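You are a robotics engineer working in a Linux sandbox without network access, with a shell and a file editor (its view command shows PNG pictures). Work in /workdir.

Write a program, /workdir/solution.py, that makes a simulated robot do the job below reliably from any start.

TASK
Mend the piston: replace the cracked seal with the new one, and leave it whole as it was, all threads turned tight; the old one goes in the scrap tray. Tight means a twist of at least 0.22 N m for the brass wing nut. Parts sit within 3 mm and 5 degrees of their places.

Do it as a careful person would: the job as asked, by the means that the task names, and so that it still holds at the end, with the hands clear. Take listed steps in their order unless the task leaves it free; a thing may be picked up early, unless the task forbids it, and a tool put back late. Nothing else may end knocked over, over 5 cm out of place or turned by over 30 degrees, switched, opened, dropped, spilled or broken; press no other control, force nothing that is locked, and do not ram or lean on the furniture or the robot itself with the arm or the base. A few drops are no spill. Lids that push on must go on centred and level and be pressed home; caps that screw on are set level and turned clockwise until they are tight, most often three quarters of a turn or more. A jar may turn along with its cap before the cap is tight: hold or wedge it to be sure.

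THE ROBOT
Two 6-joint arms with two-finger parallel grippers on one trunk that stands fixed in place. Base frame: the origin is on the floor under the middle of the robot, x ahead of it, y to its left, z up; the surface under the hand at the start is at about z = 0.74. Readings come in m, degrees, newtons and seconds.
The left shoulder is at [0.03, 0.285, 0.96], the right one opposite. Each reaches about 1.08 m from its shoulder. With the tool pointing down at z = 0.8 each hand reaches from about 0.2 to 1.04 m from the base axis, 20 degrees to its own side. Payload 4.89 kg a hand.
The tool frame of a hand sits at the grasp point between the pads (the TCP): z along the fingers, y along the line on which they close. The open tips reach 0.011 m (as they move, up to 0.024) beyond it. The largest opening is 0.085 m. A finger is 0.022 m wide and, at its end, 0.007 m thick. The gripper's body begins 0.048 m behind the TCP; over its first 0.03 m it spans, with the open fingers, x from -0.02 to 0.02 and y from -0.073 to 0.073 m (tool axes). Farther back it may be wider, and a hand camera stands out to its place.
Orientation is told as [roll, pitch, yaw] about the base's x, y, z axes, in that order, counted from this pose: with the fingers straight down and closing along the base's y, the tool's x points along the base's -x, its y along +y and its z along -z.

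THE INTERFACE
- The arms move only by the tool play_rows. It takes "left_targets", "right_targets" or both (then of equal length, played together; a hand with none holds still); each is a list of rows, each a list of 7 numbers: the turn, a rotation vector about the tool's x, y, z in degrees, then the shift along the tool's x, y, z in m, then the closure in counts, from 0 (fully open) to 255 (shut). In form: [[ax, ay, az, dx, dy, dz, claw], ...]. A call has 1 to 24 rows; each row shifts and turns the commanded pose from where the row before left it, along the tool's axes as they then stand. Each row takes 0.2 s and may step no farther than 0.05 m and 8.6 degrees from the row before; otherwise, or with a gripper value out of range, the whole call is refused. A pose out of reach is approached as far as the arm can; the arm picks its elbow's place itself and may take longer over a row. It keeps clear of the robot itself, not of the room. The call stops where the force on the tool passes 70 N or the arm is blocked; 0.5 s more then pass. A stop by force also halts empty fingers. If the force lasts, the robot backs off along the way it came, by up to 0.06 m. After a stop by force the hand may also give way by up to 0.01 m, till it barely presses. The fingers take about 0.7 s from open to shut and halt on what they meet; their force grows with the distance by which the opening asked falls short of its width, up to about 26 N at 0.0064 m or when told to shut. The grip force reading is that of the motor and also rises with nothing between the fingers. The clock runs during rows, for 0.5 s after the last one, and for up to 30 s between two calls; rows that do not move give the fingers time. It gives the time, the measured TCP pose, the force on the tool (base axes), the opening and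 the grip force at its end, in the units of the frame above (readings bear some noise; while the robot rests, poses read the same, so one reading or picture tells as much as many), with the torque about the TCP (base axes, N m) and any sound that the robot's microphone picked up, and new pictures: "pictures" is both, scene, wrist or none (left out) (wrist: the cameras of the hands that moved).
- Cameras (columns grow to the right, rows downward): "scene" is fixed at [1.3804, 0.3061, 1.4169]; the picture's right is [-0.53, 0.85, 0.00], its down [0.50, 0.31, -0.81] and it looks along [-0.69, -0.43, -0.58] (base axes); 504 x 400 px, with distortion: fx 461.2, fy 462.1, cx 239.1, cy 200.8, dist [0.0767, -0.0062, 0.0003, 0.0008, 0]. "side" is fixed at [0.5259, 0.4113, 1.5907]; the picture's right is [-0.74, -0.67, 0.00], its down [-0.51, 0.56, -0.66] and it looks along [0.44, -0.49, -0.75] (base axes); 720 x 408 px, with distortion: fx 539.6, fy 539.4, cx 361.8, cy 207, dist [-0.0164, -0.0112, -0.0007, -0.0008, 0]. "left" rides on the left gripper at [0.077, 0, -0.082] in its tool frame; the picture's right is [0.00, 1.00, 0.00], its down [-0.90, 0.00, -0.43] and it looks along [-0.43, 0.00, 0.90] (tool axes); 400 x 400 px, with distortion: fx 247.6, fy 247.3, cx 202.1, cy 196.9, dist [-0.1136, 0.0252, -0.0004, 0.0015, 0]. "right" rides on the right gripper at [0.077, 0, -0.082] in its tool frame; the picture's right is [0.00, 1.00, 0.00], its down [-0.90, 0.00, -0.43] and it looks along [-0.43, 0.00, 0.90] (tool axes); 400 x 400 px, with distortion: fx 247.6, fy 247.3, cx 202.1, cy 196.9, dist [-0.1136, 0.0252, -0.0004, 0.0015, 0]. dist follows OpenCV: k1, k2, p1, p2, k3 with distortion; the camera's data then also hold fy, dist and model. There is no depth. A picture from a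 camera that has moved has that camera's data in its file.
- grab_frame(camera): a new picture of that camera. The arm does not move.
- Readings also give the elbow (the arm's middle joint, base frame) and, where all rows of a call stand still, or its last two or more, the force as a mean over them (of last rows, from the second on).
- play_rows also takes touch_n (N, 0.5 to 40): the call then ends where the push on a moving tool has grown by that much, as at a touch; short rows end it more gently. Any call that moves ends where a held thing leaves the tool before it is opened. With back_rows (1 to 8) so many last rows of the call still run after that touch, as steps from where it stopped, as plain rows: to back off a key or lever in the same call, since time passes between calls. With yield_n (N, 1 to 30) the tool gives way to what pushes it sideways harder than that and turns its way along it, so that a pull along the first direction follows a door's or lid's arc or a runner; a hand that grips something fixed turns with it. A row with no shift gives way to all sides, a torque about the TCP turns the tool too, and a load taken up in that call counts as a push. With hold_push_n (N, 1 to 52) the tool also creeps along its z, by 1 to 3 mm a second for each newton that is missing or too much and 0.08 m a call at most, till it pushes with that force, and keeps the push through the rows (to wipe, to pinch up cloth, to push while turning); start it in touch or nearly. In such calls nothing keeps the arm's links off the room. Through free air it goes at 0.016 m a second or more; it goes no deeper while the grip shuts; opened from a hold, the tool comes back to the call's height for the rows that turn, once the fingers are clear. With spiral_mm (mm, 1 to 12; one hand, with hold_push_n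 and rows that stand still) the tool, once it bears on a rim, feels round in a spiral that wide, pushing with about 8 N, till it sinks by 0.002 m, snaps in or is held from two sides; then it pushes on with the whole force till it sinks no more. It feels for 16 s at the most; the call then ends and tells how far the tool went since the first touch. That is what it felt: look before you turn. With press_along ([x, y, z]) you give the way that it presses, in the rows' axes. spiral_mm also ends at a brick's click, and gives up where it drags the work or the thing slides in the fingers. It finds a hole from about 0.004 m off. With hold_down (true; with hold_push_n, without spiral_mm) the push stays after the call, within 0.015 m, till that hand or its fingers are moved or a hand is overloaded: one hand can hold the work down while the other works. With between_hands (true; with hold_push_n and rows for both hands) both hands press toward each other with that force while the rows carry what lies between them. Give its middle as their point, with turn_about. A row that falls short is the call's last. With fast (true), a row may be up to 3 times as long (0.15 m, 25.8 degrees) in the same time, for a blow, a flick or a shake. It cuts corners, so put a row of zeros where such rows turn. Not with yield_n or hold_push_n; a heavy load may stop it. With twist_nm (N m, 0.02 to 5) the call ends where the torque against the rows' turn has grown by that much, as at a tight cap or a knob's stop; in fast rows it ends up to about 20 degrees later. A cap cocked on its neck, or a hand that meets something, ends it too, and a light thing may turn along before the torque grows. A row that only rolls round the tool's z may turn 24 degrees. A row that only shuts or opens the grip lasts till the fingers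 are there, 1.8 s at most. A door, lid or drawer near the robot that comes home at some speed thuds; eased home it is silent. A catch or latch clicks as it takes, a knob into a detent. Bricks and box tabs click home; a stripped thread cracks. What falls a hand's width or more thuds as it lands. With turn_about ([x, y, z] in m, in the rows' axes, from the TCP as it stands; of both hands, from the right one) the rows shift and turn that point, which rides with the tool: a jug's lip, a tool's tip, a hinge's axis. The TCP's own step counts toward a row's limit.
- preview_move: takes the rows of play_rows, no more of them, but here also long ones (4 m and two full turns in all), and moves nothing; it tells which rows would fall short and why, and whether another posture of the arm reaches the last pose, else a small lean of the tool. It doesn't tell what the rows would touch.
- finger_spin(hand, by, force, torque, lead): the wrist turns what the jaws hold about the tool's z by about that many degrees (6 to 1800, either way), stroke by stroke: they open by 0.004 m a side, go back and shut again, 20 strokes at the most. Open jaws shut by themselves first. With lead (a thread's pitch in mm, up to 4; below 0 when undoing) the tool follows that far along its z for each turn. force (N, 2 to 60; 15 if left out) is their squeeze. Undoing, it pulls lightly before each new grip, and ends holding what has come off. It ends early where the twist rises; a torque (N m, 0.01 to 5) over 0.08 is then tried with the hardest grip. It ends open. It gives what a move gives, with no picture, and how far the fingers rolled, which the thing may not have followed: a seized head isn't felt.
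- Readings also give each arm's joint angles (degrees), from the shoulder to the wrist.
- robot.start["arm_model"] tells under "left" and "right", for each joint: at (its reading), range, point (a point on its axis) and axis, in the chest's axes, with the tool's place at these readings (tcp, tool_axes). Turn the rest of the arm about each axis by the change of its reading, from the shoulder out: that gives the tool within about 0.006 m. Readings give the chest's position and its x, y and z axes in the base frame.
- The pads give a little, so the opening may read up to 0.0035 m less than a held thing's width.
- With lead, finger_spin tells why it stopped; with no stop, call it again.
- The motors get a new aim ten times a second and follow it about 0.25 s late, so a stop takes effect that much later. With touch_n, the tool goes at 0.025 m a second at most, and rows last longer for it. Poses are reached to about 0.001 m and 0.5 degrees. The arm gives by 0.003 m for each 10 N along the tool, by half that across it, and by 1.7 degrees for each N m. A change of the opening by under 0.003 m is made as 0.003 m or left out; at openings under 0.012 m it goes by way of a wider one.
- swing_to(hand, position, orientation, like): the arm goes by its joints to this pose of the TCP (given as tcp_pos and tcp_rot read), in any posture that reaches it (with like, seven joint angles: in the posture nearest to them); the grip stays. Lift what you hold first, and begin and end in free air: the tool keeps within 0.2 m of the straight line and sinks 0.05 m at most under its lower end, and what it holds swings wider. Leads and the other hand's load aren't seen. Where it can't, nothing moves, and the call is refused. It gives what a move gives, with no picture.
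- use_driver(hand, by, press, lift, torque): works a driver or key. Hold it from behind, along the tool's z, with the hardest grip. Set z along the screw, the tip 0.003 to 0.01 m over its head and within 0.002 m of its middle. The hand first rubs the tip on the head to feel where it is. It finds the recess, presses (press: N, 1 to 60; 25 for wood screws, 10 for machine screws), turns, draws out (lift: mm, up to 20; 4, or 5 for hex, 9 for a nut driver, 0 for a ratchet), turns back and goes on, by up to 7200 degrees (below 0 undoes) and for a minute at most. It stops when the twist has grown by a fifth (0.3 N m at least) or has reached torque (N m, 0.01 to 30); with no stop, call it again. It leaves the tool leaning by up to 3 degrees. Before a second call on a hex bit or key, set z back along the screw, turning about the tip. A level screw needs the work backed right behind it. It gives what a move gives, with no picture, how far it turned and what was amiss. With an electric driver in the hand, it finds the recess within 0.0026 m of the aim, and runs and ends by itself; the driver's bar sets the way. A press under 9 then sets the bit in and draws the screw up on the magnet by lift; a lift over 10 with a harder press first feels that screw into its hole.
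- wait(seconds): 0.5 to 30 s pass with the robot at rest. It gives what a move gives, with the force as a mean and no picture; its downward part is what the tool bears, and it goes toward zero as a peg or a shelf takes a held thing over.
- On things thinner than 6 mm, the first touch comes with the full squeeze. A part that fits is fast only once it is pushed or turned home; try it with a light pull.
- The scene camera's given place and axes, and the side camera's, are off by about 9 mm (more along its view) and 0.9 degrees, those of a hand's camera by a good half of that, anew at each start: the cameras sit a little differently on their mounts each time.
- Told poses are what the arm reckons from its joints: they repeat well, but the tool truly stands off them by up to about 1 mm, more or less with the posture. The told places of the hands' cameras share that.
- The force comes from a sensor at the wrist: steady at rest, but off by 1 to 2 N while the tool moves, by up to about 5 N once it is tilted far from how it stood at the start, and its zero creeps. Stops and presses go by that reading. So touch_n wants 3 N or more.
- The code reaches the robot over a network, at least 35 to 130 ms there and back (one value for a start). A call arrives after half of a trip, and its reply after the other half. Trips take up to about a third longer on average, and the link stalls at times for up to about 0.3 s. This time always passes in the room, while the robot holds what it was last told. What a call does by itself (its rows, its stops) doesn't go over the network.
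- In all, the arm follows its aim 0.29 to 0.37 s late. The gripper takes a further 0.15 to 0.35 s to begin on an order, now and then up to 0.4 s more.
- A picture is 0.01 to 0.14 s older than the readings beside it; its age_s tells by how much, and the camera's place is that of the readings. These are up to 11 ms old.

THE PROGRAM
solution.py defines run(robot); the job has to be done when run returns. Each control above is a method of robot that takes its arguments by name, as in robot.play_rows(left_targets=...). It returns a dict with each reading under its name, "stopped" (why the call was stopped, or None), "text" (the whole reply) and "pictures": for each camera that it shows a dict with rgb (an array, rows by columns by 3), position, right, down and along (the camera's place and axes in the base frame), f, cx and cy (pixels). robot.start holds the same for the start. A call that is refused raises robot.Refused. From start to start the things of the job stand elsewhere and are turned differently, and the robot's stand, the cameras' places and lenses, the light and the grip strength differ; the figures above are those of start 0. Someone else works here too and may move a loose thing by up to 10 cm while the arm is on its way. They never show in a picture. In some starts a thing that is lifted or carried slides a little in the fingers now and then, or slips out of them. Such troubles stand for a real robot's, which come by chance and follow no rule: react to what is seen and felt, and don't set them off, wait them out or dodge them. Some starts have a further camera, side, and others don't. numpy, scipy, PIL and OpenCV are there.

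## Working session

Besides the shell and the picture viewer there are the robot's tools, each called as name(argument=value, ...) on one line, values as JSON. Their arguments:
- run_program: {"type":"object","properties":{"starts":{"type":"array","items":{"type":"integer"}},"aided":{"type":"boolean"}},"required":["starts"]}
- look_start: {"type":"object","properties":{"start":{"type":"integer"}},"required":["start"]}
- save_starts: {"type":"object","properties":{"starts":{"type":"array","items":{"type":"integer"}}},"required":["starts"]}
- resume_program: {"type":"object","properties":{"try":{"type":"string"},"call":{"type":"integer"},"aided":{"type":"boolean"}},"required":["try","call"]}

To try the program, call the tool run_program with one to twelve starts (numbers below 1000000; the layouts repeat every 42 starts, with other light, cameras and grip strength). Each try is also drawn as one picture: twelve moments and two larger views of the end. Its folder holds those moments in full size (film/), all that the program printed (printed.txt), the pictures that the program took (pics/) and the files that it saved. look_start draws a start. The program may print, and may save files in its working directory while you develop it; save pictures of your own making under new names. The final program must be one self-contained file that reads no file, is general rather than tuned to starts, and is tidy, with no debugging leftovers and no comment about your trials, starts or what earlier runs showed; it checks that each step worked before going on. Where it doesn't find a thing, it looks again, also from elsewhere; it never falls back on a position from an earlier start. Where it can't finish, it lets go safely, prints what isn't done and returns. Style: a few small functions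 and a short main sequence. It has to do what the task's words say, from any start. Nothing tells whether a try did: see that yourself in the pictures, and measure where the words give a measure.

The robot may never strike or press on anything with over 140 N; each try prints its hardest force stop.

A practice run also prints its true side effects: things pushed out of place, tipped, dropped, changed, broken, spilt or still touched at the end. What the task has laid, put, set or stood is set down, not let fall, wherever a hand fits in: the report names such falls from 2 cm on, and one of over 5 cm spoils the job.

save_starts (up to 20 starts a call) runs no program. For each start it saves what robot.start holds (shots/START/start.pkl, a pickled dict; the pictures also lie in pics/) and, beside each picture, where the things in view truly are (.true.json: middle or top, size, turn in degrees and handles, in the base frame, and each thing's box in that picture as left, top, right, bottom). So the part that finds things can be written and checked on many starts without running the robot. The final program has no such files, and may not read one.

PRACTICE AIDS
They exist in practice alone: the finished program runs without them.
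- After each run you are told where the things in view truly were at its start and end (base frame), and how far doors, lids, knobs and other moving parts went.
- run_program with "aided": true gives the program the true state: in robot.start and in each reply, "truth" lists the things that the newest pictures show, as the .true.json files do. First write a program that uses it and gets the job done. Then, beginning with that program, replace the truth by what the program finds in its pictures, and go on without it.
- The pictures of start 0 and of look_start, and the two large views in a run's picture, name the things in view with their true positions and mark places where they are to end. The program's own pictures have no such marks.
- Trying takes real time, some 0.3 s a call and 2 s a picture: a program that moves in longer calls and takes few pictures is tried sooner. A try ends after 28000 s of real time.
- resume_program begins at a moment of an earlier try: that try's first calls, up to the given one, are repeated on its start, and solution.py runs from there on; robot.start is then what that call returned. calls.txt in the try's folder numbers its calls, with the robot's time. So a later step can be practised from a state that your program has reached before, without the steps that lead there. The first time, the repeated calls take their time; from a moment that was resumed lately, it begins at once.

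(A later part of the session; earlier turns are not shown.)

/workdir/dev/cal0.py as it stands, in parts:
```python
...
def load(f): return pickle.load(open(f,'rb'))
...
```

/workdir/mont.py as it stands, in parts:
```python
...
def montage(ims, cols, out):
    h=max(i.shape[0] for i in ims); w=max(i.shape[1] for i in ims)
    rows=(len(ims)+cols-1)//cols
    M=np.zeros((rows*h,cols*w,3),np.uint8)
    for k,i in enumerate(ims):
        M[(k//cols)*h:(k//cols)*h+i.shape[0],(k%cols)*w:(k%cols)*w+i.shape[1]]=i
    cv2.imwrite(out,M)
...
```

```bash
cd /workdir && head -12 runs/010_start1/calls.txt | cut -c1-700; echo; head -12 runs/010_start2/calls.txt | cut -c1-700; ls runs/010_start1
```

```text
1 1.8 s play_rows
2 4.3 s play_rows
3 4.5 s grab_frame
4 6.1 s play_rows
5 6.3 s grab_frame
6 9.7 s play_rows
7 9.9 s grab_frame
8 13.1 s play_rows
9 16.5 s play_rows
10 16.6 s grab_frame
11 18.8 s play_rows
12 19.0 s grab_frame

1 1.2 s play_rows
2 4.0 s play_rows
3 4.1 s grab_frame
4 5.5 s play_rows
5 5.6 s grab_frame
6 8.9 s play_rows
7 8.9 s grab_frame
8 12.0 s play_rows
9 15.2 s play_rows
10 15.3 s grab_frame
11 17.3 s play_rows
12 17.4 s grab_frame
c0_0.pkl
c0_0.png
c0_1.pkl
c0_1.png
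c0_2.pkl
c0_2.png
c0_3.pkl
c0_3.png
c0_4.pkl
c0_4.png
c0_5.pkl
c0_5.png
c1_0.pkl
c1_0.png
c1_1.pkl
c1_1.png
c1_2.pkl
c1_2.png
cal0.pkl
cal0.png
cal1.pkl
cal1.png
cal2.pkl
cal2.png
cal3.pkl
cal3.png
cal4.pkl
cal4.png
cal5.pkl
cal5.png
calls.txt
far0.pkl
far0.png
far1.pkl
far1.png
film
film.png
g0.pkl
g0.png
g1.pkl
g1.png
near0.pkl
near0.png
near1.pkl
near1.png
over.pkl
over.png
pics
printed.txt
solution.py
```

```bash
cd /workdir && cat dev/cal0.py && cat dev/e5.py && cat dev/e6.py && cat mont.py tools_list.py && python3 tools_list.py | head -50
```

```text
import sys; sys.path.insert(0,'dev')
from base import *
from scipy.optimize import least_squares
def load(f): return pickle.load(open(f,'rb'))
def cam(pic, m=np.zeros(6)):
    A=np.stack([pic['right'],pic['down'],pic['along']],1); u,_,vt=np.linalg.svd(A); A=u@vt
    return pic['position']+A@m[:3], A@rv(m[3:])
def proj(pic,P,m=np.zeros(6)):
    o,A=cam(pic,m); X=(np.atleast_2d(P)-o)@A
    K=np.array([[pic['f'],0,pic['cx']],[0,pic['fy'],pic['cy']],[0,0,1]])
    return cv2.projectPoints(X,np.zeros(3),np.zeros(3),K,np.array(pic['dist']))[0][:,0]
def ray(pic,uv,m=np.zeros(6)):
    o,A=cam(pic,m); K=np.array([[pic['f'],0,pic['cx']],[0,pic['fy'],pic['cy']],[0,0,1]])
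    x=cv2.undistortPointsIter(np.array(uv,float).reshape(-1,1,2),K,np.array(pic['dist']),None,None,(3,20,1e-8))[:,0]
    return o,np.c_[x,np.ones(len(x))]@A.T
def onz(pic,uv,z,m=np.zeros(6)):
    o,d=ray(pic,uv,m); return o+d*((z-o[2])/d[:,2:3])
def spot(pic,uv,r=9):
    g=pic['rgb'].astype(float)[:,:,0]; u,v=np.round(uv).astype(int)
    for it in range(2):
        w=g[v-r:v+r+1,u-r:u+r+1]; lo=np.median(w); t=np.clip((w-lo)/(w.max()-lo)*2.5-0.75,0,1)
        yy,xx=np.mgrid[-r:r+1,-r:r+1]; c=np.array([u+(t*xx).sum()/t.sum(),v+(t*yy).sum()/t.sum()]); u,v=np.round(c).astype(int); r=7
    return c,t.sum()
if __name__=='__main__':
    D={n:load(f'runs/004_start2/{n}.pkl') for n in ['a','b','c','d','e','e2','f','g']}
    print(onz(D['c']['pic'],np.array([[241,213],[427,213],[247,294],[418,294]])/1.6,0.75)-[0.78,0.04,0])
    B=lambda x:np.array([[x[0]+sx*x[4],x[1]+sy*x[5],x[2]] for sx in(-1,1) for sy in(-1,1)])
    x=np.array([0.78,0.04,0.75,0,0.053,0.028]); m=np.zeros(6)
    use={'a':[0,1,2,3],'b':[0,1,2],'c':[0,1,2,3],'d':[0,1,2,3],'e':[0,1,2,3],'e2':[0,1,2,3],'f':[0,1],'g':[0,1]}
    for it in range(3):
        obs=[(n,k,spot(D[n]['pic'],proj(D[n]['pic'],B(x)[k],m)[0])[0]) for n in use for k in use[n]]
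        f=lambda z:np.concatenate([proj(D[n]['pic'],B(z[:6])[k],z[6:])[0]-uv for n,k,uv in obs]+[[z[3]]])
        s=least_squares(f,np.r_[x,m],loss='soft_l1',x_scale=[1e-3]*9+[1]*3); x,m=s.x[:6],s.x[6:]
        print(x.round(4),m.round(4),np.abs(s.fun).mean())
    print(s.fun[:-1].reshape(-1,2).round(1).tolist())
    np.save('dev/m2.npy',m)
class Lost(Exception): pass
def rel(h, name, tag):
    r = h.snap(tag); t = truth(r, name)
    if t: print('   ', tag, 'in hand', np.round(h.R.T @ (np.array(t['centre']) - h.p) * 1000, 1), 'tilt', t['tilt'], 'yaw', t['yaw'], 'at', t['centre'])
    return t
def held(h, name):
    if h.w < 0.01 or h.r['stopped'] and 'force' not in h.r['stopped']:
        h.say('LOST'); print(h.r['text']); h.still(); rel(h, name, 'lost'); raise Lost
def put(h, name, xy, z, opening):
    h.move([*xy, h.cp[2]], step=0.03); held(h, name)
    h.move([*xy, z + 0.004], step=0.03); held(h, name); rel(h, name, name[-3:] + '_put')
    h.by([0, 0, -0.012], step=0.002, touch_n=3)
    h.grip(opening); h.move([*xy, 0.92])
def pick(h, name, xy, z, opening):
    h.claw = opening
    h.move([*xy, 0.92], down(0)); t = truth(h.snap(name[-3:] + '_find'), name); print('   found', t)
    xy = t['centre'][:2]
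    h.move([*xy, 0.85]); h.move([*xy, z], still=2); h.grip(255)
    h.move([*xy, 0.895], step=0.03); held(h, name)
def mount(h, name, c, ztop, zend, opening):
    h.move([*c, ztop + 0.006], step=0.03, still=2); held(h, name); rel(h, name, name[-3:] + '_over')
    h.move([*c, zend - 0.004], step=0.004, touch_n=4); h.say('mount')
    if opening is not None:
        h.grip(opening); h.move([*c, 0.92]); print('   ', truth(h.snap(name[-3:] + '_mounted'), name))
def run(robot):
    try: job(robot)
    except Lost: pass
def job(robot):
    c = np.array(truth(robot.start, 'brass wing nut')['centre'][:2]); ns = truth(robot.start, 'new seal')['centre'][:2]
    tray = np.array(truth(robot.start, 'scrap')['top'][:2])
    h = Hand(robot, 'left')
    h.move([*c, 0.95], down(0)); h.claw = 60
    h.move([*c, 0.875], still=2); h.grip(255); h.roll(-90)
    Z = lambda cl: [0] * 6 + [cl]
    for k in range(15):
        h.rows([Z(60)] + [[0, 0, 22.5, 0, 0, 0, 60]] * 8 + [Z(255)] + [[0, 0, -22.5, 0, 0, -0.75e-3 / 8, 255]] * 8 + [[0, 0, 0, 0, 0, -0.002, 255], Z(255), Z(255)])
        if k > 9: h.say('pull%d' % k)
        if h.F[2] > -3: break
        h.by([0, 0, -0.002])
    h.move([*c, 0.895]); h.roll(90); held(h, 'brass wing nut')
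    spots = [c + d for d in ([-0.15, 0.09], [-0.07, 0.11], [0.01, 0.11], [-0.15, 0.0], [-0.23, 0.09], [-0.23, 0.0])]
    spots = [s for s in spots if np.linalg.norm(s - ns) > 0.075]
    put(h, 'brass wing nut', spots[0], 0.765, 140)
    h.move([*c, 0.92]); h.move([*c, 0.859], still=2); h.grip(255); h.move([*c, 0.895], step=0.02); held(h, 'steel spacer')
    put(h, 'steel spacer', spots[1], 0.765, 140)
    h.move([*c, 0.92]); h.claw = 160; h.move([*c, 0.840], still=2); h.grip(255); h.move([*c, 0.904], step=0.02); held(h, 'brass follower')
    put(h, 'brass follower', spots[2], 0.774, 140)
    h.claw = 0
    u = tray - [0.06, 0.42]; yaw = np.degrees(np.arctan2(u[1], u[0]))
    R = down(yaw, -28)
    h.move([*c, 0.92], R); h.move(np.array([*c, 0.809]) - R[:, 2] * 0.012, still=2); h.grip(255); h.say('seal'); h.by([0, 0, 0.07], step=0.02); held(h, 'cracked seal')
    h.move(np.array([*tray, 0.86]) - R[:, 2] * 0.012, step=0.03); held(h, 'cracked seal')
    h.move(np.array([*tray, 0.756]) - R[:, 2] * 0.012, step=0.02, touch_n=6); h.say('tray'); rel(h, 'cracked seal', 'tray')
    h.by([0, 0, -0.01], step=0.002, touch_n=3); h.say('tray'); h.grip(70); h.by([-0.0, 0, 0.06]); rel(h, 'cracked seal', 'tray2'); h.move([*c, 0.93], down(0))
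    pick(h, 'new seal', ns, 0.763, 0); mount(h, 'new seal', c, 0.885, 0.825, 40)
    pick(h, 'brass follower', spots[2], 0.774, 140); h.by([0, 0, 0.01]); mount(h, 'brass follower', c, 0.896, 0.840, 160)
    pick(h, 'steel spacer', spots[1], 0.765, 140); mount(h, 'steel spacer', c, 0.887, 0.859, 140)
    pick(h, 'brass wing nut', spots[0], 0.765, 140); h.move([*c, 0.895], down(90)); mount(h, 'brass wing nut', c, 0.886, 0.88, None)
def run(robot):
    h = Hand(robot, 'left', 255)
    Z = lambda cl: [0] * 6 + [cl]
    h.say('start')
    h.by([0, 0, -0.0015], still=1); h.say('press')
    for k in range(4):
        h.roll(45, 0.75e-3 / 4); h.say('r')
    h.by([0, 0, 0.004], still=1); h.say('pull'); print(truth(h.snap('a'), 'brass wing nut'))
    h.by([0, 0, -0.0025], still=1); h.say('back')
    for k in range(15):
        h.rows([Z(60)] + [[0, 0, -22.5, 0, 0, 0, 60]] * 8 + [Z(255)])
        if k < 9:
            h.roll(180, 0.75e-3)
        else:
            h.roll(180, 0.75e-3, per=7.5, twist_nm=0.12)
        h.say('turn%d' % k)
        if h.r['stopped']: break
    print(truth(h.snap('b'), 'brass wing nut'))
    h.still(); h.say('still')
    for k in range(14):
        h.roll(2); h.say('tight')
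        if abs(h.M[2]) > 0.5: break
    print(truth(h.snap('c'), 'brass wing nut'))
    h.grip(60); h.by([0, 0, 0.05]); print(h.snap('d')['truth'])
import sys, cv2, numpy as np
def montage(ims, cols, out):
    h=max(i.shape[0] for i in ims); w=max(i.shape[1] for i in ims)
    rows=(len(ims)+cols-1)//cols
    M=np.zeros((rows*h,cols*w,3),np.uint8)
    for k,i in enumerate(ims):
        M[(k//cols)*h:(k//cols)*h+i.shape[0],(k%cols)*w:(k%cols)*w+i.shape[1]]=i
    cv2.imwrite(out,M)
if __name__=='__main__':
    out=sys.argv[1]; cols=int(sys.argv[2]); sc=float(sys.argv[3])
    ims=[]
    for f in sys.argv[4:]:
        i=cv2.imread(f); i=cv2.resize(i,None,fx=sc,fy=sc,interpolation=cv2.INTER_CUBIC if sc>1 else cv2.INTER_AREA)
        cv2.putText(i,f[-28:],(2,12),0,0.4,(0,255,255),1); ims.append(i)
    montage(ims,cols,out)
import pickle, json, glob, os
for i in sorted(int(d) for d in os.listdir('shots')):
    s=pickle.load(open(f'shots/{i}/start.pkl','rb'))
    th={}
    for f in glob.glob(f'shots/{i}/pics/*.true.json'):
        for t in json.load(open(f))['things']: th[t['name']]=t
    g=lambda n:(th[n].get('centre') or th[n].get('top'))[:2] if n in th else None
    y=lambda n:th[n]['yaw'] if n in th else None
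    print(i,'side' in s['pictures'], 'nut',g('brass wing nut'),y('brass wing nut'),'new',g('new seal'),'scrap',g('scrap'),y('scrap'),'leaf',g('piston leaflet'),y('piston leaflet'), [n for n in th if n not in ('new seal','brass follower','steel spacer','brass wing nut','cracked seal','scrap','piston leaflet')])
0 True nut [0.83, -0.11] 180.0 new [0.693, -0.081] scrap [1.01, -0.09] 180.0 leaf None None []
1 True nut [0.78, -0.06] 180.0 new [0.612, -0.125] scrap [0.96, -0.04] 180.0 leaf None None []
2 True nut [0.78, 0.04] -180.0 new [0.636, 0.022] scrap [0.96, 0.06] 180.0 leaf None None []
3 True nut [0.83, -0.06] 180.0 new [0.748, -0.13] scrap [1.01, -0.04] 180.0 leaf [0.878, -0.349] 160.0 []
4 True nut [0.78, -0.01] 180.0 new [0.808, 0.087] scrap [0.96, 0.01] 180.0 leaf [0.91, -0.29] -174.0 []
5 True nut [0.78, -0.01] 180.0 new [0.839, 0.095] scrap [0.96, 0.01] 180.0 leaf [0.67, -0.191] -173.0 []
6 True nut [0.78, -0.01] 180.0 new [0.693, -0.085] scrap [0.96, 0.01] 180.0 leaf [0.859, -0.272] -180.0 []
7 True nut [0.78, -0.11] 180.0 new [0.581, -0.119] scrap [0.96, -0.09] 180.0 leaf [0.791, -0.315] 178.0 []
8 True nut [0.78, -0.11] 180.0 new [0.748, 0.018] scrap [0.96, -0.09] 180.0 leaf [0.852, -0.282] 173.0 []
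9 True nut [0.78, -0.16] 180.0 new [0.682, -0.036] scrap [0.96, -0.14] 180.0 leaf [0.719, -0.355] 174.0 []
10 True nut [0.78, 0.04] 180.0 new [0.617, 0.114] scrap [0.96, 0.06] 180.0 leaf [0.835, -0.127] 177.0 []
11 True nut [0.78, -0.06] 180.0 new [0.681, 0.082] scrap [0.96, -0.04] 180.0 leaf [0.705, -0.319] -166.0 []
12 True nut [0.78, -0.11] 180.0 new [0.627, -0.009] scrap [0.96, -0.09] 180.0 leaf [0.813, -0.372] -163.0 []
13 True nut [0.78, -0.06] 180.0 new [0.612, -0.011] scrap [0.96, -0.04] 180.0 leaf [0.704, -0.318] -179.0 []
14 True nut [0.78, 0.04] 180.0 new [0.763, 0.181] scrap [0.96, 0.06] 180.0 leaf [0.894, -0.212] -166.0 []
15 True nut [0.78, -0.06] 180.0 new [0.615, 0.022] scrap [0.96, -0.04] 180.0 leaf [0.814, -0.255] 173.0 []
16 True nut [0.78, -0.06] 180.0 new [0.72, 0.034] scrap [0.96, -0.04] 180.0 leaf [0.662, -0.313] -166.0 []
17 True nut [0.83, -0.11] 180.0 new [0.678, -0.077] scrap [1.01, -0.09] 180.0 leaf None None []
18 True nut [0.83, -0.11] 180.0 new [0.7, 0.006] scrap [1.01, -0.09] 180.0 leaf [0.78, -0.346] -179.0 []
19 True nut [0.78, -0.06] 180.0 new [0.583, -0.015] scrap [0.96, -0.04] 180.0 leaf [0.836, -0.323] 161.0 []
20 True nut [0.78, -0.06] 180.0 new [0.626, -0.052] scrap [0.96, -0.04] 180.0 leaf [0.908, -0.278] 163.0 []
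21 True nut [0.78, 0.04] 180.0 new [0.68, -0.034] scrap [0.96, 0.06] 180.0 leaf [0.863, -0.225] -178.0 []
22 True nut [0.83, -0.11] -180.0 new [0.605, -0.055] scrap [1.01, -0.09] 180.0 leaf None None []
23 True nut [0.78, -0.06] 180.0 new [0.72, 0.1] scrap [0.96, -0.04] 180.0 leaf [0.864, -0.279] -169.0 []
24 True nut [0.78, -0.01] -180.0 new [0.618, 0.003] scrap [0.96, 0.01] 180.0 leaf [0.802, -0.246] 175.0 []
25 True nut [0.78, 0.04] 180.0 new [0.725, -0.065] scrap [0.96, 0.06] 180.0 leaf [0.749, -0.258] -174.0 []
26 True nut [0.78, -0.06] 180.0 new [0.56, 0.068] scrap [0.96, -0.04] 180.0 leaf [0.801, -0.257] 167.0 []
27 True nut [0.78, 0.04] 180.0 new [0.562, -0.044] scrap [0.96, 0.06] 180.0 leaf [0.783, -0.215] -177.0 []
28 True nut [0.83, -0.06] 180.0 new [0.594, -0.076] scrap [1.01, -0.04] 180.0 leaf None None []
29 True nut [0.78, 0.04] -180.0 new [0.637, 0.129] scrap [0.96, 0.06] 180.0 leaf [0.788, -0.25] 179.0 []
30 True nut [0.78, 0.04] 180.0 new [0.625, 0.171] scrap [0.96, 0.06] 180.0 leaf [0.755, -0.166] -178.0 []
31 True nut [0.78, -0.01] -180.0 new [0.792, 0.088] scrap [0.96, 0.01] 180.0 leaf [0.799, -0.279] -178.0 []
32 True nut [0.78, -0.11] -180.0 new [0.838, -0.197] scrap [0.96, -0.09] 180.0 leaf [0.77, -0.357] -180.0 []
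33 True nut [0.83, -0.06] 180.0 new [0.718, 0.021] scrap [1.01, -0.04] 180.0 leaf [0.79, -0.357] -163.0 []
34 True nut [0.78, -0.06] 180.0 new [0.707, 0.051] scrap [0.96, -0.04] 180.0 leaf [0.671, -0.234] -173.0 []
35 True nut [0.78, 0.04] 180.0 new [0.608, 0.024] scrap [0.96, 0.06] 180.0 leaf [0.815, -0.251] -159.0 []
36 True nut [0.78, -0.06] 180.0 new [0.625, -0.033] scrap [0.96, -0.04] 180.0 leaf [0.762, -0.313] -175.0 []
37 True nut [0.78, -0.06] 180.0 new [0.712, 0.033] scrap [0.96, -0.04] 180.0 leaf [0.758, -0.334] -171.0 []
38 True nut [0.78, 0.04] 180.0 new [0.568, 0.027] scrap [0.96, 0.06] 180.0 leaf [0.856, -0.144] -171.0 []
39 True nut [0.78, -0.11] 180.0 new [0.634, -0.073] scrap [0.96, -0.09] 180.0 leaf [0.718, -0.317] -171.0 []
40 True nut [0.78, 0.04] 180.0 new [0.837, -0.056] scrap [0.96, 0.06] 180.0 leaf None None []
41 True nut [0.78, -0.06] 180.0 new [0.593, 0.005] scrap [0.96, -0.04] 180.0 leaf [0.837, -0.328] -178.0 []
42 True nut [0.83, -0.11] -180.0 new [0.693, -0.08] scrap [1.01, -0.09] 180.0 leaf None None []
43 True nut [0.78, -0.06] 180.0 new [0.612, -0.125] scrap [0.96, -0.04] 180.0 leaf [0.901, -0.342] 168.0 []
44 True nut [0.78, 0.04] -180.0 new [0.636, 0.022] scrap [0.96, 0.06] 180.0 leaf None None []
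45 True nut [0.83, -0.06] 180.0 new [0.748, -0.13] scrap [1.01, -0.04] 180.0 leaf [0.878, -0.349] 160.0 []
46 True nut [0.78, -0.01] 180.0 new [0.808, 0.087] scrap [0.96, 0.01] 180.0 leaf [0.91, -0.29] -174.0 []
47 True nut [0.78, -0.01] 180.0 new [0.839, 0.095] scrap [0.96, 0.01] 180.0 leaf [0.67, -0.191] -173.0 []
```

```bash
cd /workdir && python3 mont.py v/over.png 4 1.0 $(for s in 1 2 7 9 11 13 15 19 22 26 28 38; do echo runs/010_start$s/over.png; done) && ls runs/006_start2 runs/008_start4 runs/004_start2 | grep -v pkl | tr '\n' ' '
```

```text
runs/004_start2: a.png b.png c.png calls.txt d.png e.png e2.png e3.png e4.png f.png film film.png g.png h.png i.png pics printed.txt s.png solution.py  runs/006_start2: calls.txt film film.png follower_carry.png follower_grip.png follower_on.png follower_put.png follower_put2.png follower_up.png nut_carry.png nut_put.png nut_put2.png nut_up.png nut_up2.png pics printed.txt seal_grip.png seal_on.png seal_on2.png seal_up.png solution.py spacer_carry.png spacer_grip.png spacer_on.png spacer_put.png spacer_put2.png spacer_up.png  runs/008_start4: calls.txt cer_find.png cer_mounted.png cer_over.png cer_put.png eal_find.png eal_mounted.png eal_over.png film film.png nut_find.png nut_over.png nut_put.png pics printed.txt solution.py tray.png tray2.png wer_find.png wer_mounted.png wer_over.png wer_put.png 
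```

View /workdir/v/over.png

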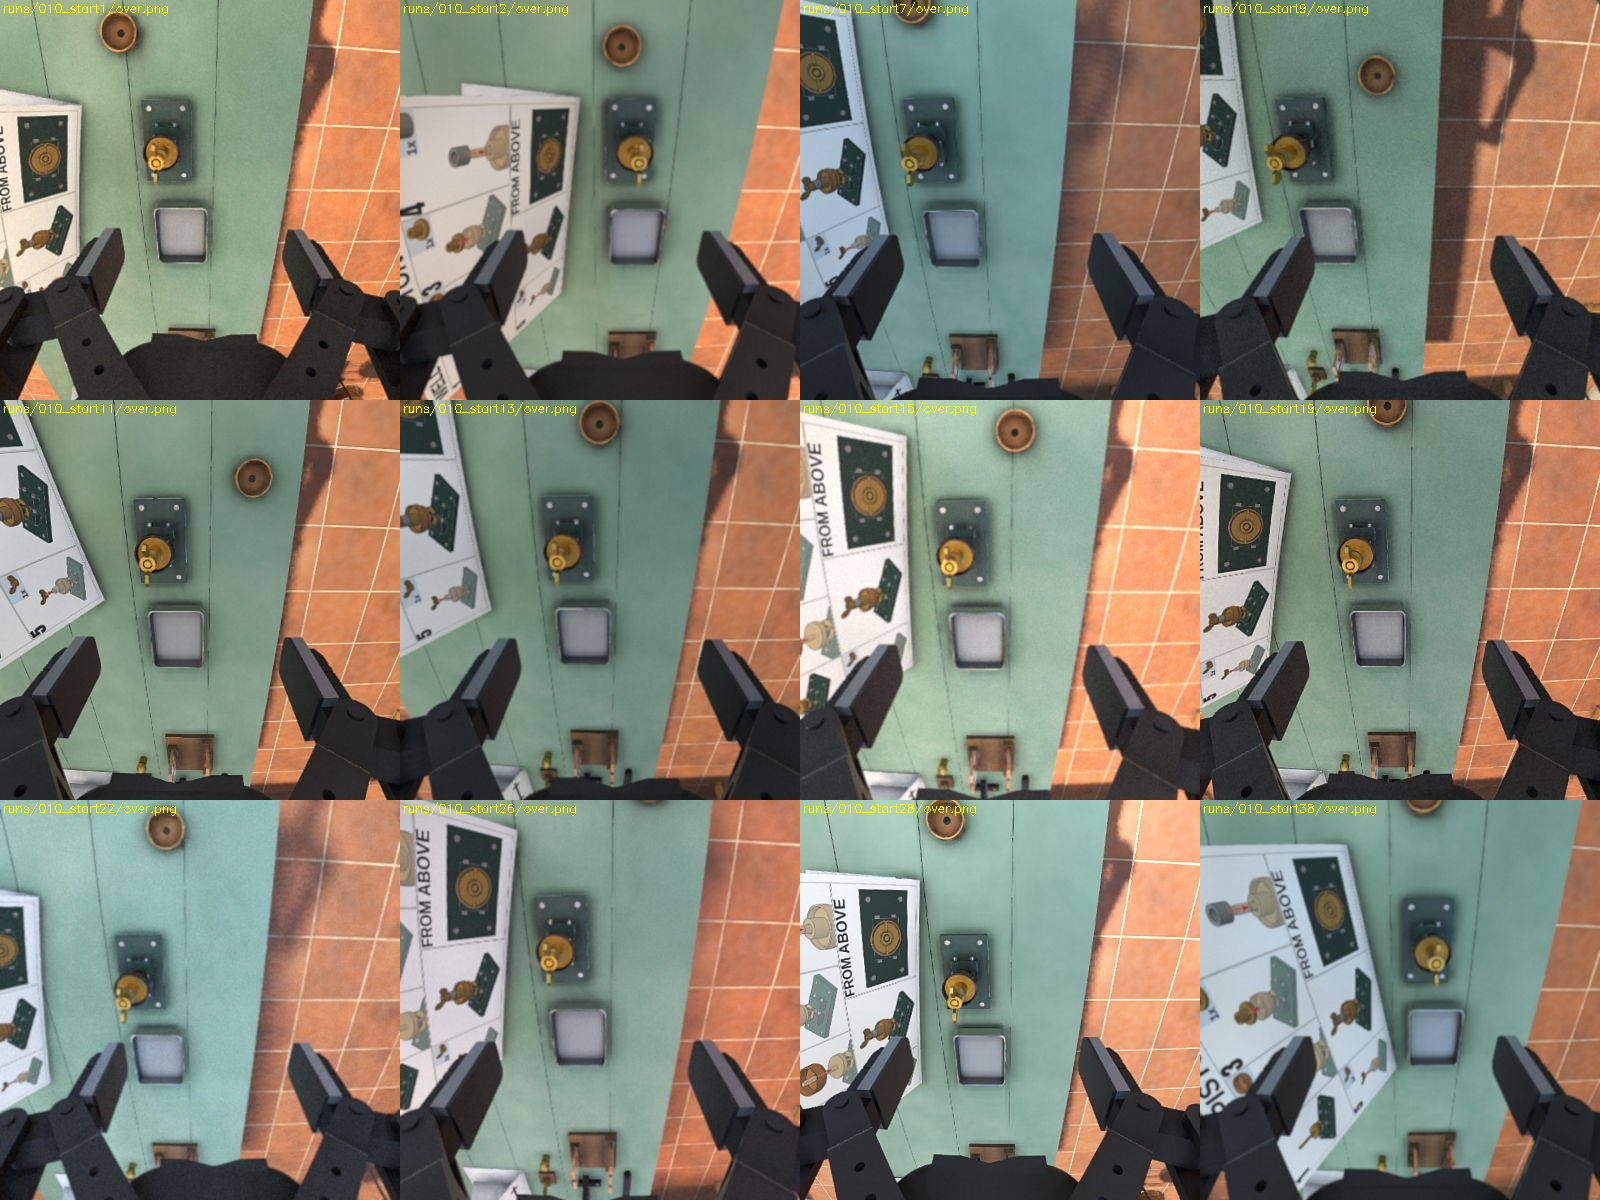

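```bash
cd /workdir && python3 mont.py v/parts.png 4 1.0 runs/006_start2/{nut_put2,spacer_put2,follower_put2,follower_on,seal_on,seal_on2}.png runs/008_start4/{nut_find,cer_find,wer_find,eal_find,tray,tray2}.png
```

```text
(no output)
```

View /workdir/v/parts.png

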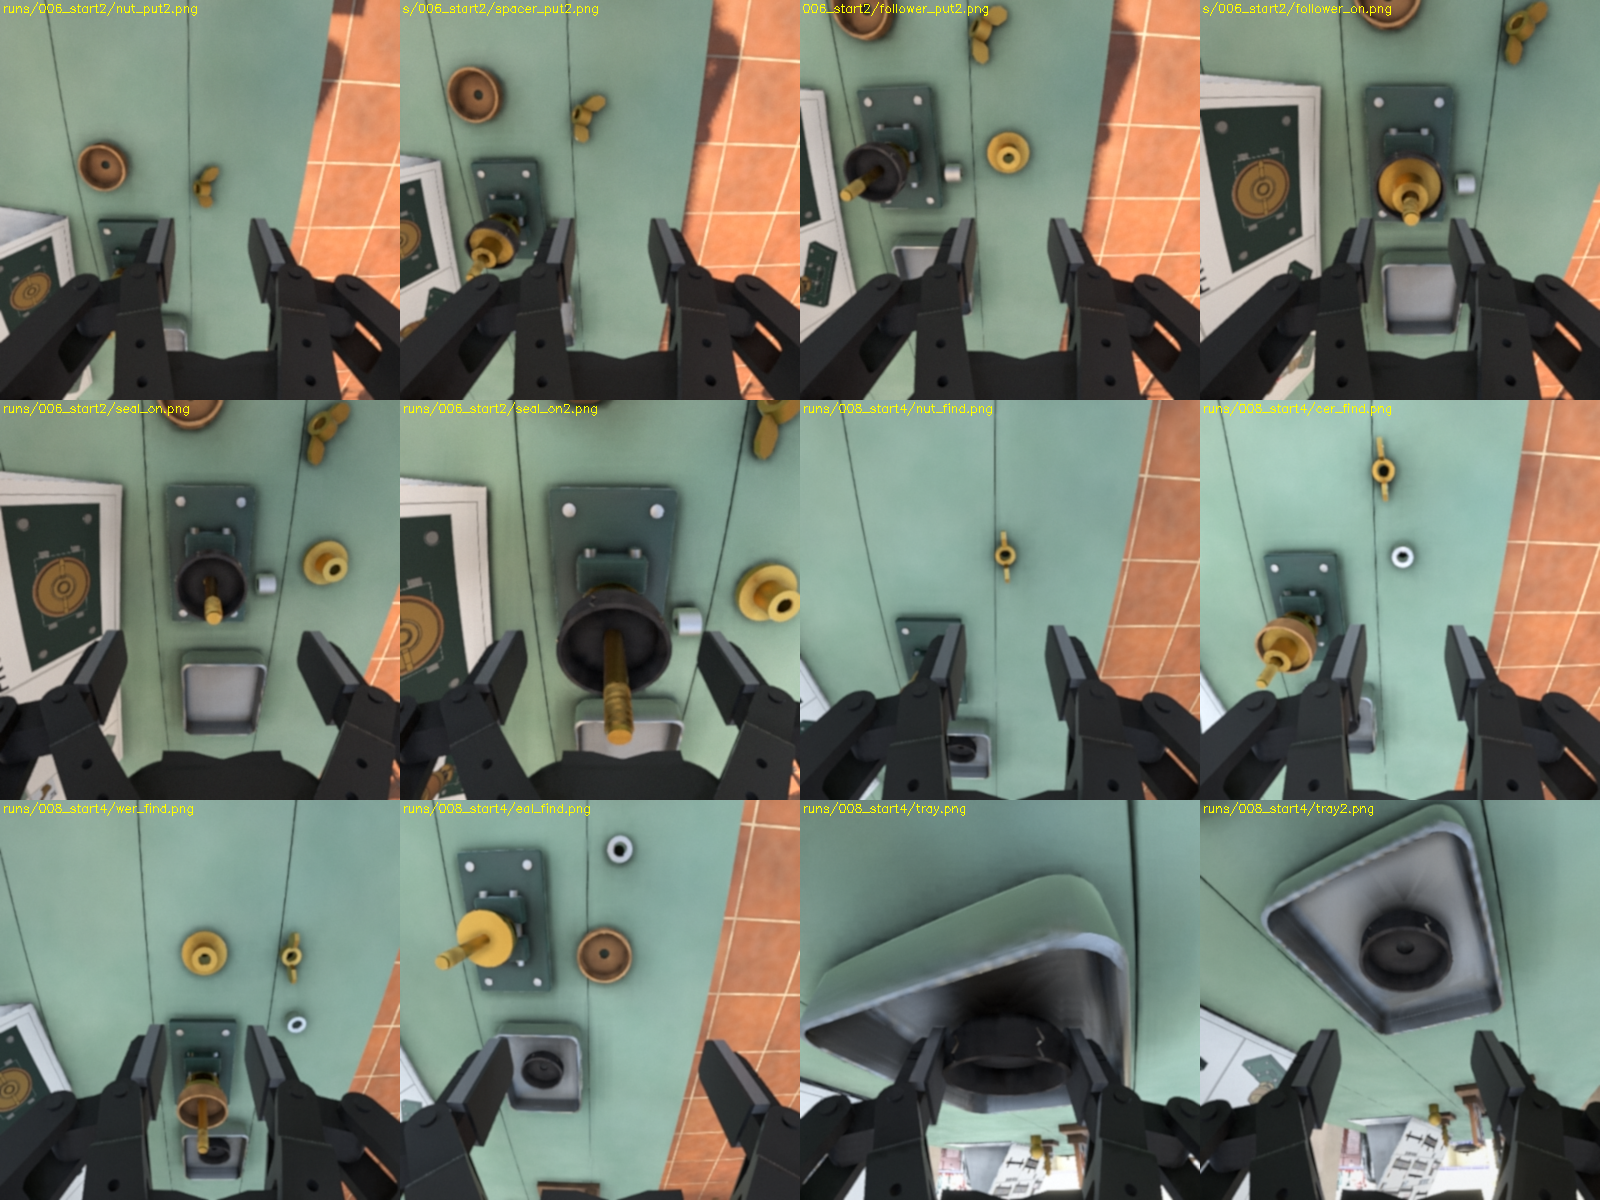

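```bash
cd /workdir && cat > dev/crop.py <<'E'
import sys, cv2, numpy as np
sys.path.insert(0,'.')
from mont import montage
L=[('runs/006_start2/seal_on2.png',288,222),('runs/006_start2/seal_on.png',266,183),('runs/006_start2/follower_put2.png',153,173),('runs/008_start4/cer_find.png',202,157),('runs/008_start4/eal_find.png',220,50),('runs/008_start4/nut_find.png',205,155),
('runs/006_start2/spacer_put2.png',188,118),('runs/006_start2/nut_put2.png',207,186),('runs/006_start2/seal_on.png',326,163),('runs/008_start4/eal_find.png',205,155),('runs/006_start2/spacer_put2.png',75,95),('runs/008_start4/eal_find.png',143,270)]
ims=[cv2.resize(cv2.imread(f)[v-36:v+36,u-36:u+36],None,fx=4,fy=4,interpolation=cv2.INTER_CUBIC) for f,u,v in L]
montage(ims,6,'v/crop.png')
E
python3 dev/crop.py; python3 mont.py v/near.png 6 0.7 $(for s in 1 2 7 9 11 13 15 19 22 26 28 38; do echo runs/010_start$s/near0.png; done) $(for s in 7 9 22 28; do echo runs/010_start$s/cal2.png runs/010_start$s/cal4.png runs/010_start$s/cal5.png; done)
```

```text
(no output)
```

View /workdir/v/crop.png

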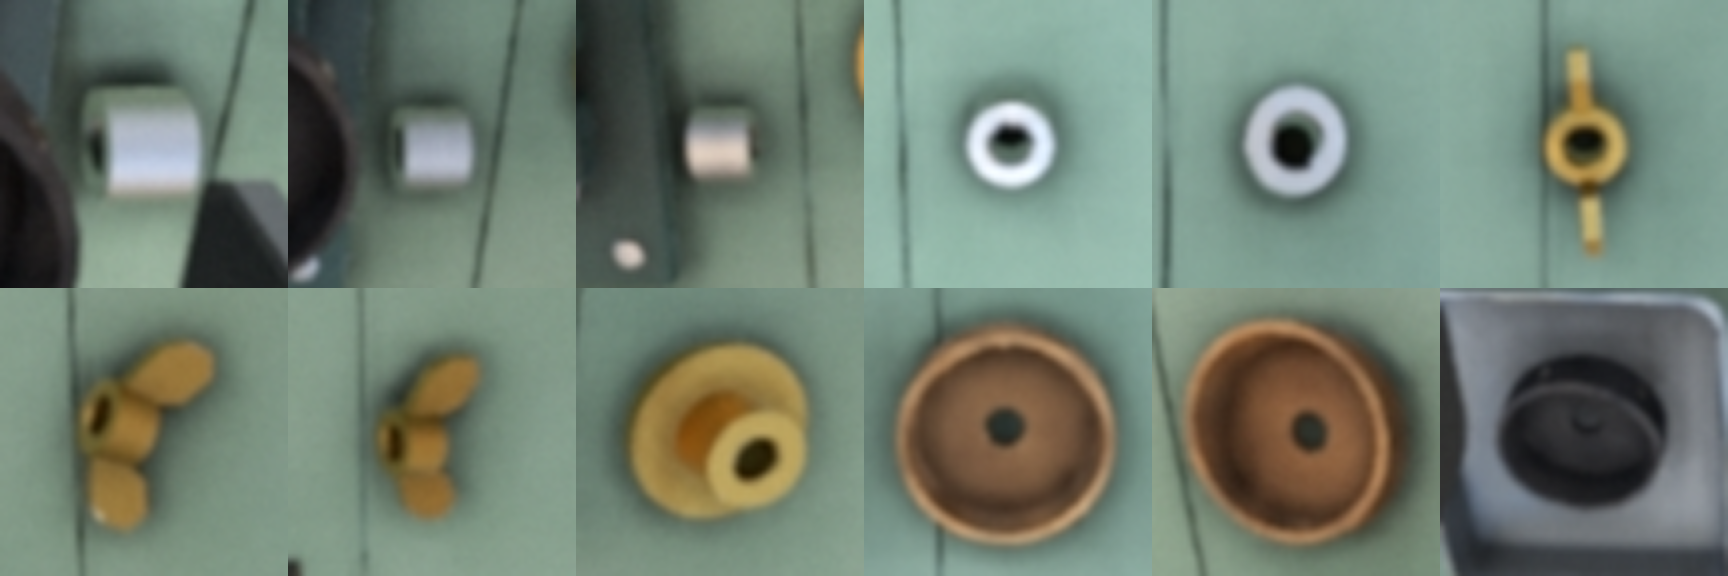

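View /workdir/v/near.png

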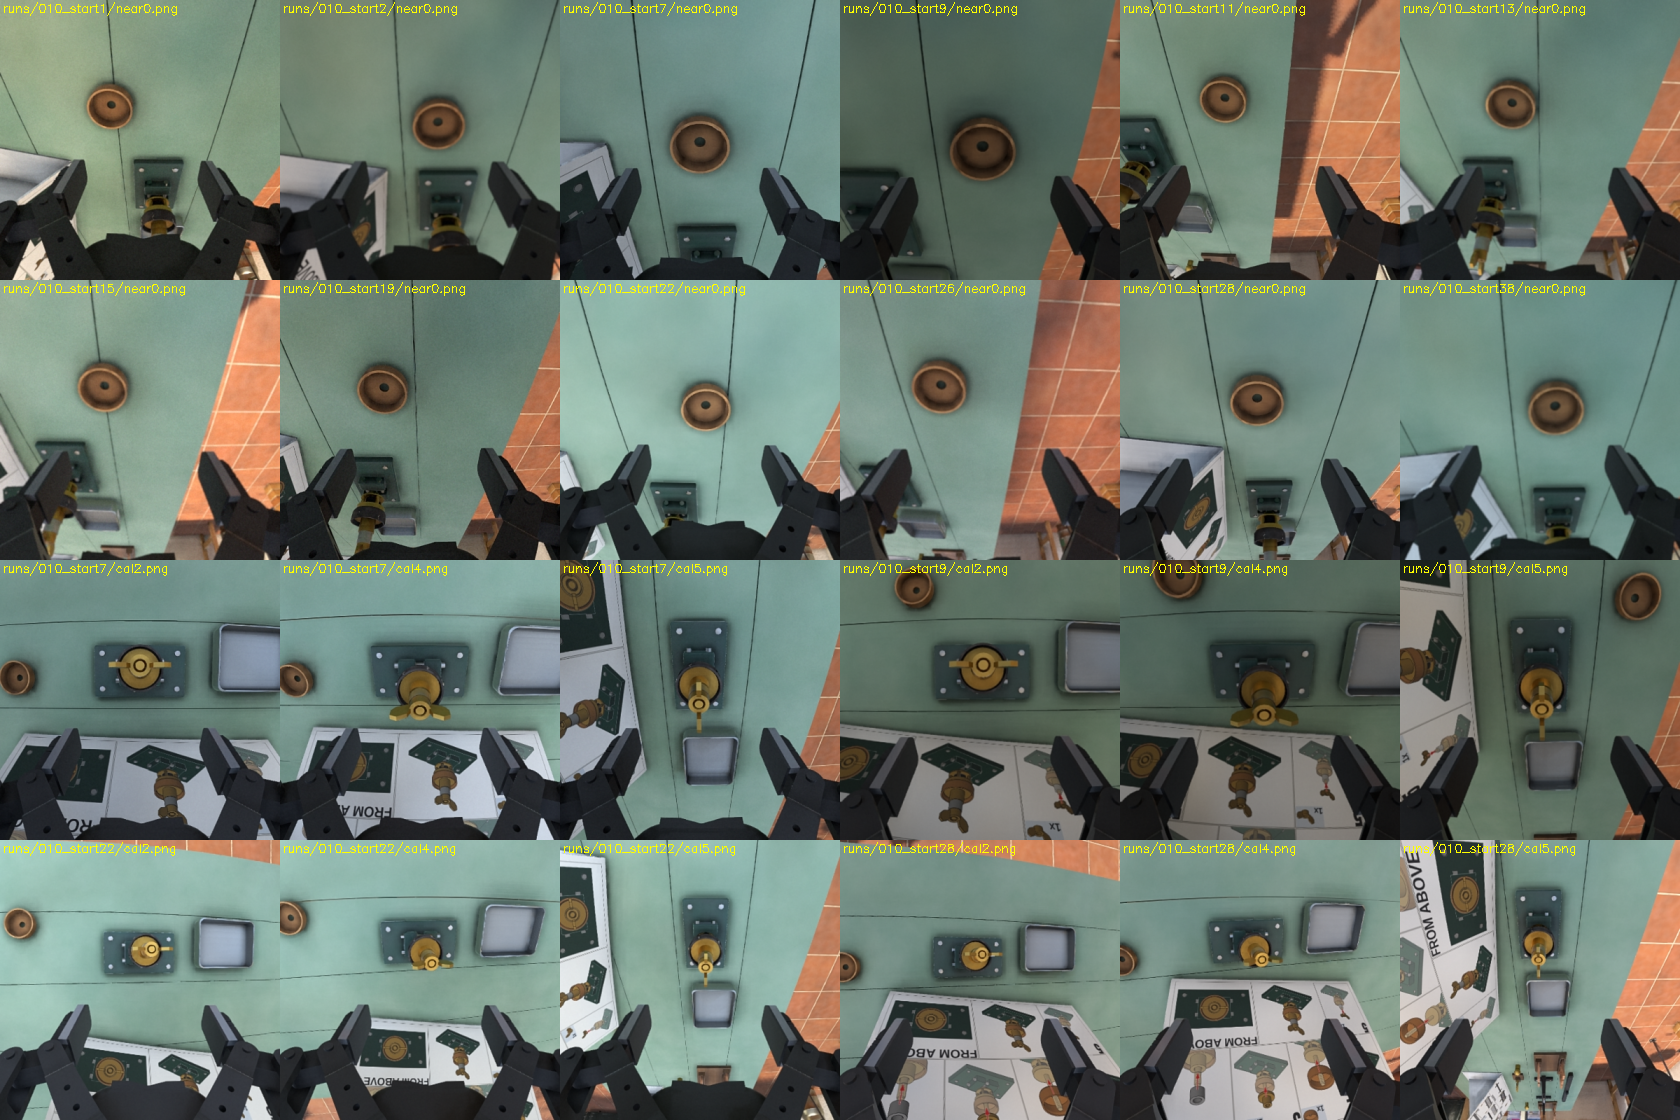

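```bash
cd /workdir && ls runs/010_start2/film runs/010_start38/film | head -30; python3 mont.py v/f.png 2 1.6 runs/010_start2/film/$(ls runs/010_start2/film | sed -n 4p) runs/010_start38/film/$(ls runs/010_start38/film | sed -n 6p) runs/010_start9/film/$(ls runs/010_start9/film | sed -n 6p) start0/pics/000_scene.png; python3 - <<'E'
import pickle,numpy as np
for i in range(0,48,3):
    s=pickle.load(open(f'shots/{i}/start.pkl','rb'))
    print(i,s['left_tcp_pos'],s['left_tcp_rot'],s['right_tcp_pos'],s['right_tcp_rot'],s['chest position'])
print(s['arm_model']['left'])
E
```

```text
runs/010_start2/film:
00_0s.png
01_6s.png
02_12s.png
03_23s.png
04_29s.png
05_34s.png
06_43s.png
07_48s.png
08_54s.png
09_66s.png
10_72s.png
11_72s.png

runs/010_start38/film:
00_0s.png
01_6s.png
02_18s.png
03_23s.png
04_29s.png
05_35s.png
06_47s.png
07_53s.png
08_59s.png
09_65s.png
10_78s.png
11_79s.png
0 [0.5323, 0.1757, 1.1408] [0.0, 0.0, 0.0] [0.5066, -0.2389, 1.107] [0.1, 0.0, -0.1] [0.0003, 0.0001, 0.9601]
3 [0.5431, 0.1373, 1.1031] [0.1, 0.1, 0.0] [0.5763, -0.3116, 1.0634] [0.0, 0.0, 0.0] [-0.0001, 0.0001, 0.9599]
6 [0.5374, 0.1576, 1.0715] [0.0, 0.0, -0.1] [0.5824, -0.2337, 1.091] [0.0, 0.0, 0.0] [-0.0003, 0.0002, 0.96]
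9 [0.5472, 0.122, 1.0895] [0.0, 0.0, 0.0] [0.5857, -0.3354, 1.1286] [0.0, 0.0, 0.0] [-0.0, 0.0001, 0.9599]
12 [0.5331, 0.1723, 1.0647] [0.1, 0.2, 0.3] [0.491, -0.2703, 1.0878] [0.0, -0.1, 0.0] [0.0001, 0.0001, 0.96]
15 [0.5329, 0.1736, 1.1519] [0.0, 0.0, -0.1] [0.6354, -0.2594, 1.0597] [0.0, 0.0, 0.0] [0.0001, 0.0001, 0.9602]
18 [0.5299, 0.1809, 1.1256] [0.0, 0.0, -0.1] [0.5925, -0.3753, 1.1577] [-0.2, 0.0, 0.0] [0.0001, 0.0001, 0.9601]
21 [0.5328, 0.3122, 1.0671] [0.0, -0.1, 0.0] [0.5187, -0.2123, 1.053] [0.0, 0.0, 0.0] [0.0001, -0.0, 0.96]
24 [0.5254, 0.195, 1.151] [0.0, 0.0, 0.0] [0.5319, -0.1772, 1.1572] [0.0, 0.0, 0.0] [0.0002, 0.0001, 0.9599]
27 [0.5003, 0.2534, 1.114] [0.0, 0.0, 0.1] [0.5301, -0.1824, 1.1184] [0.1, 0.0, -0.1] [-0.0, 0.0, 0.9599]
30 [0.5818, 0.2986, 1.1011] [0.0, 0.0, 0.0] [0.5425, -0.1405, 1.0957] [0.0, -0.1, 0.0] [0.0001, -0.0001, 0.9598]
33 [0.511, 0.231, 1.1481] [0.0, 0.1, 0.0] [0.5179, -0.215, 1.1496] [0.0, -0.1, -0.2] [0.0002, 0.0002, 0.9601]
36 [0.5641, 0.2521, 1.1354] [0.0, 0.0, 0.0] [0.6, -0.3425, 1.0519] [0.0, 0.1, -0.1] [-0.0001, 0.0, 0.9601]
39 [0.5996, 0.1835, 1.0941] [0.0, 0.0, 0.0] [0.6132, -0.3165, 1.1208] [0.0, 0.0, 0.0] [-0.0001, -0.0001, 0.96]
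42 [0.6406, 0.2566, 1.0727] [0.0, 0.0, 0.0] [0.499, -0.3452, 1.0629] [0.0, 0.0, 0.0] [0.0001, 0.0, 0.9601]
45 [0.6076, 0.2346, 1.065] [0.1, 0.0, 0.0] [0.5657, -0.2636, 1.0666] [0.1, -0.1, 0.0] [0.0, -0.0, 0.96]
{'at': [5.32, 10.45, 0.0, 89.94, 100.37, 90.07, 5.28], 'range': [[-170.0, 170.0], [-95.0, 112.0], [0.0, 0.0], [2.0, 164.0], [-66.0, 273.0], [-170.0, 170.0], [-175.0, 175.0]], 'point': [[0.06, 0.42, 0.0], [0.0472, 0.2826, 0.0], [0.0472, 0.2826, 0.0], [0.1361, 0.4059, 0.4179], [0.52, 0.3701, 0.3472], [0.5083, 0.2437, 0.3472], [0.6078, 0.2346, 0.2472]], 'axis': [[0.0, 0.0, -1.0], [0.0927, 0.9957, 0.0], [0.0, 0.0, 0.0], [0.0927, 0.9957, 0.0], [-0.0927, -0.9957, 0.0], [0.9957, -0.0927, -0.0004], [0.0003, -0.0012, 1.0]], 'slides': [False, False, False, False, False, False, False], 'tcp': [0.6078, 0.2347, 0.1051], 'tool_axes': [[-1.0, 0.0006, 0.0003], [0.0006, 1.0, 0.0012], [-0.0003, 0.0012, -1.0]]}
```

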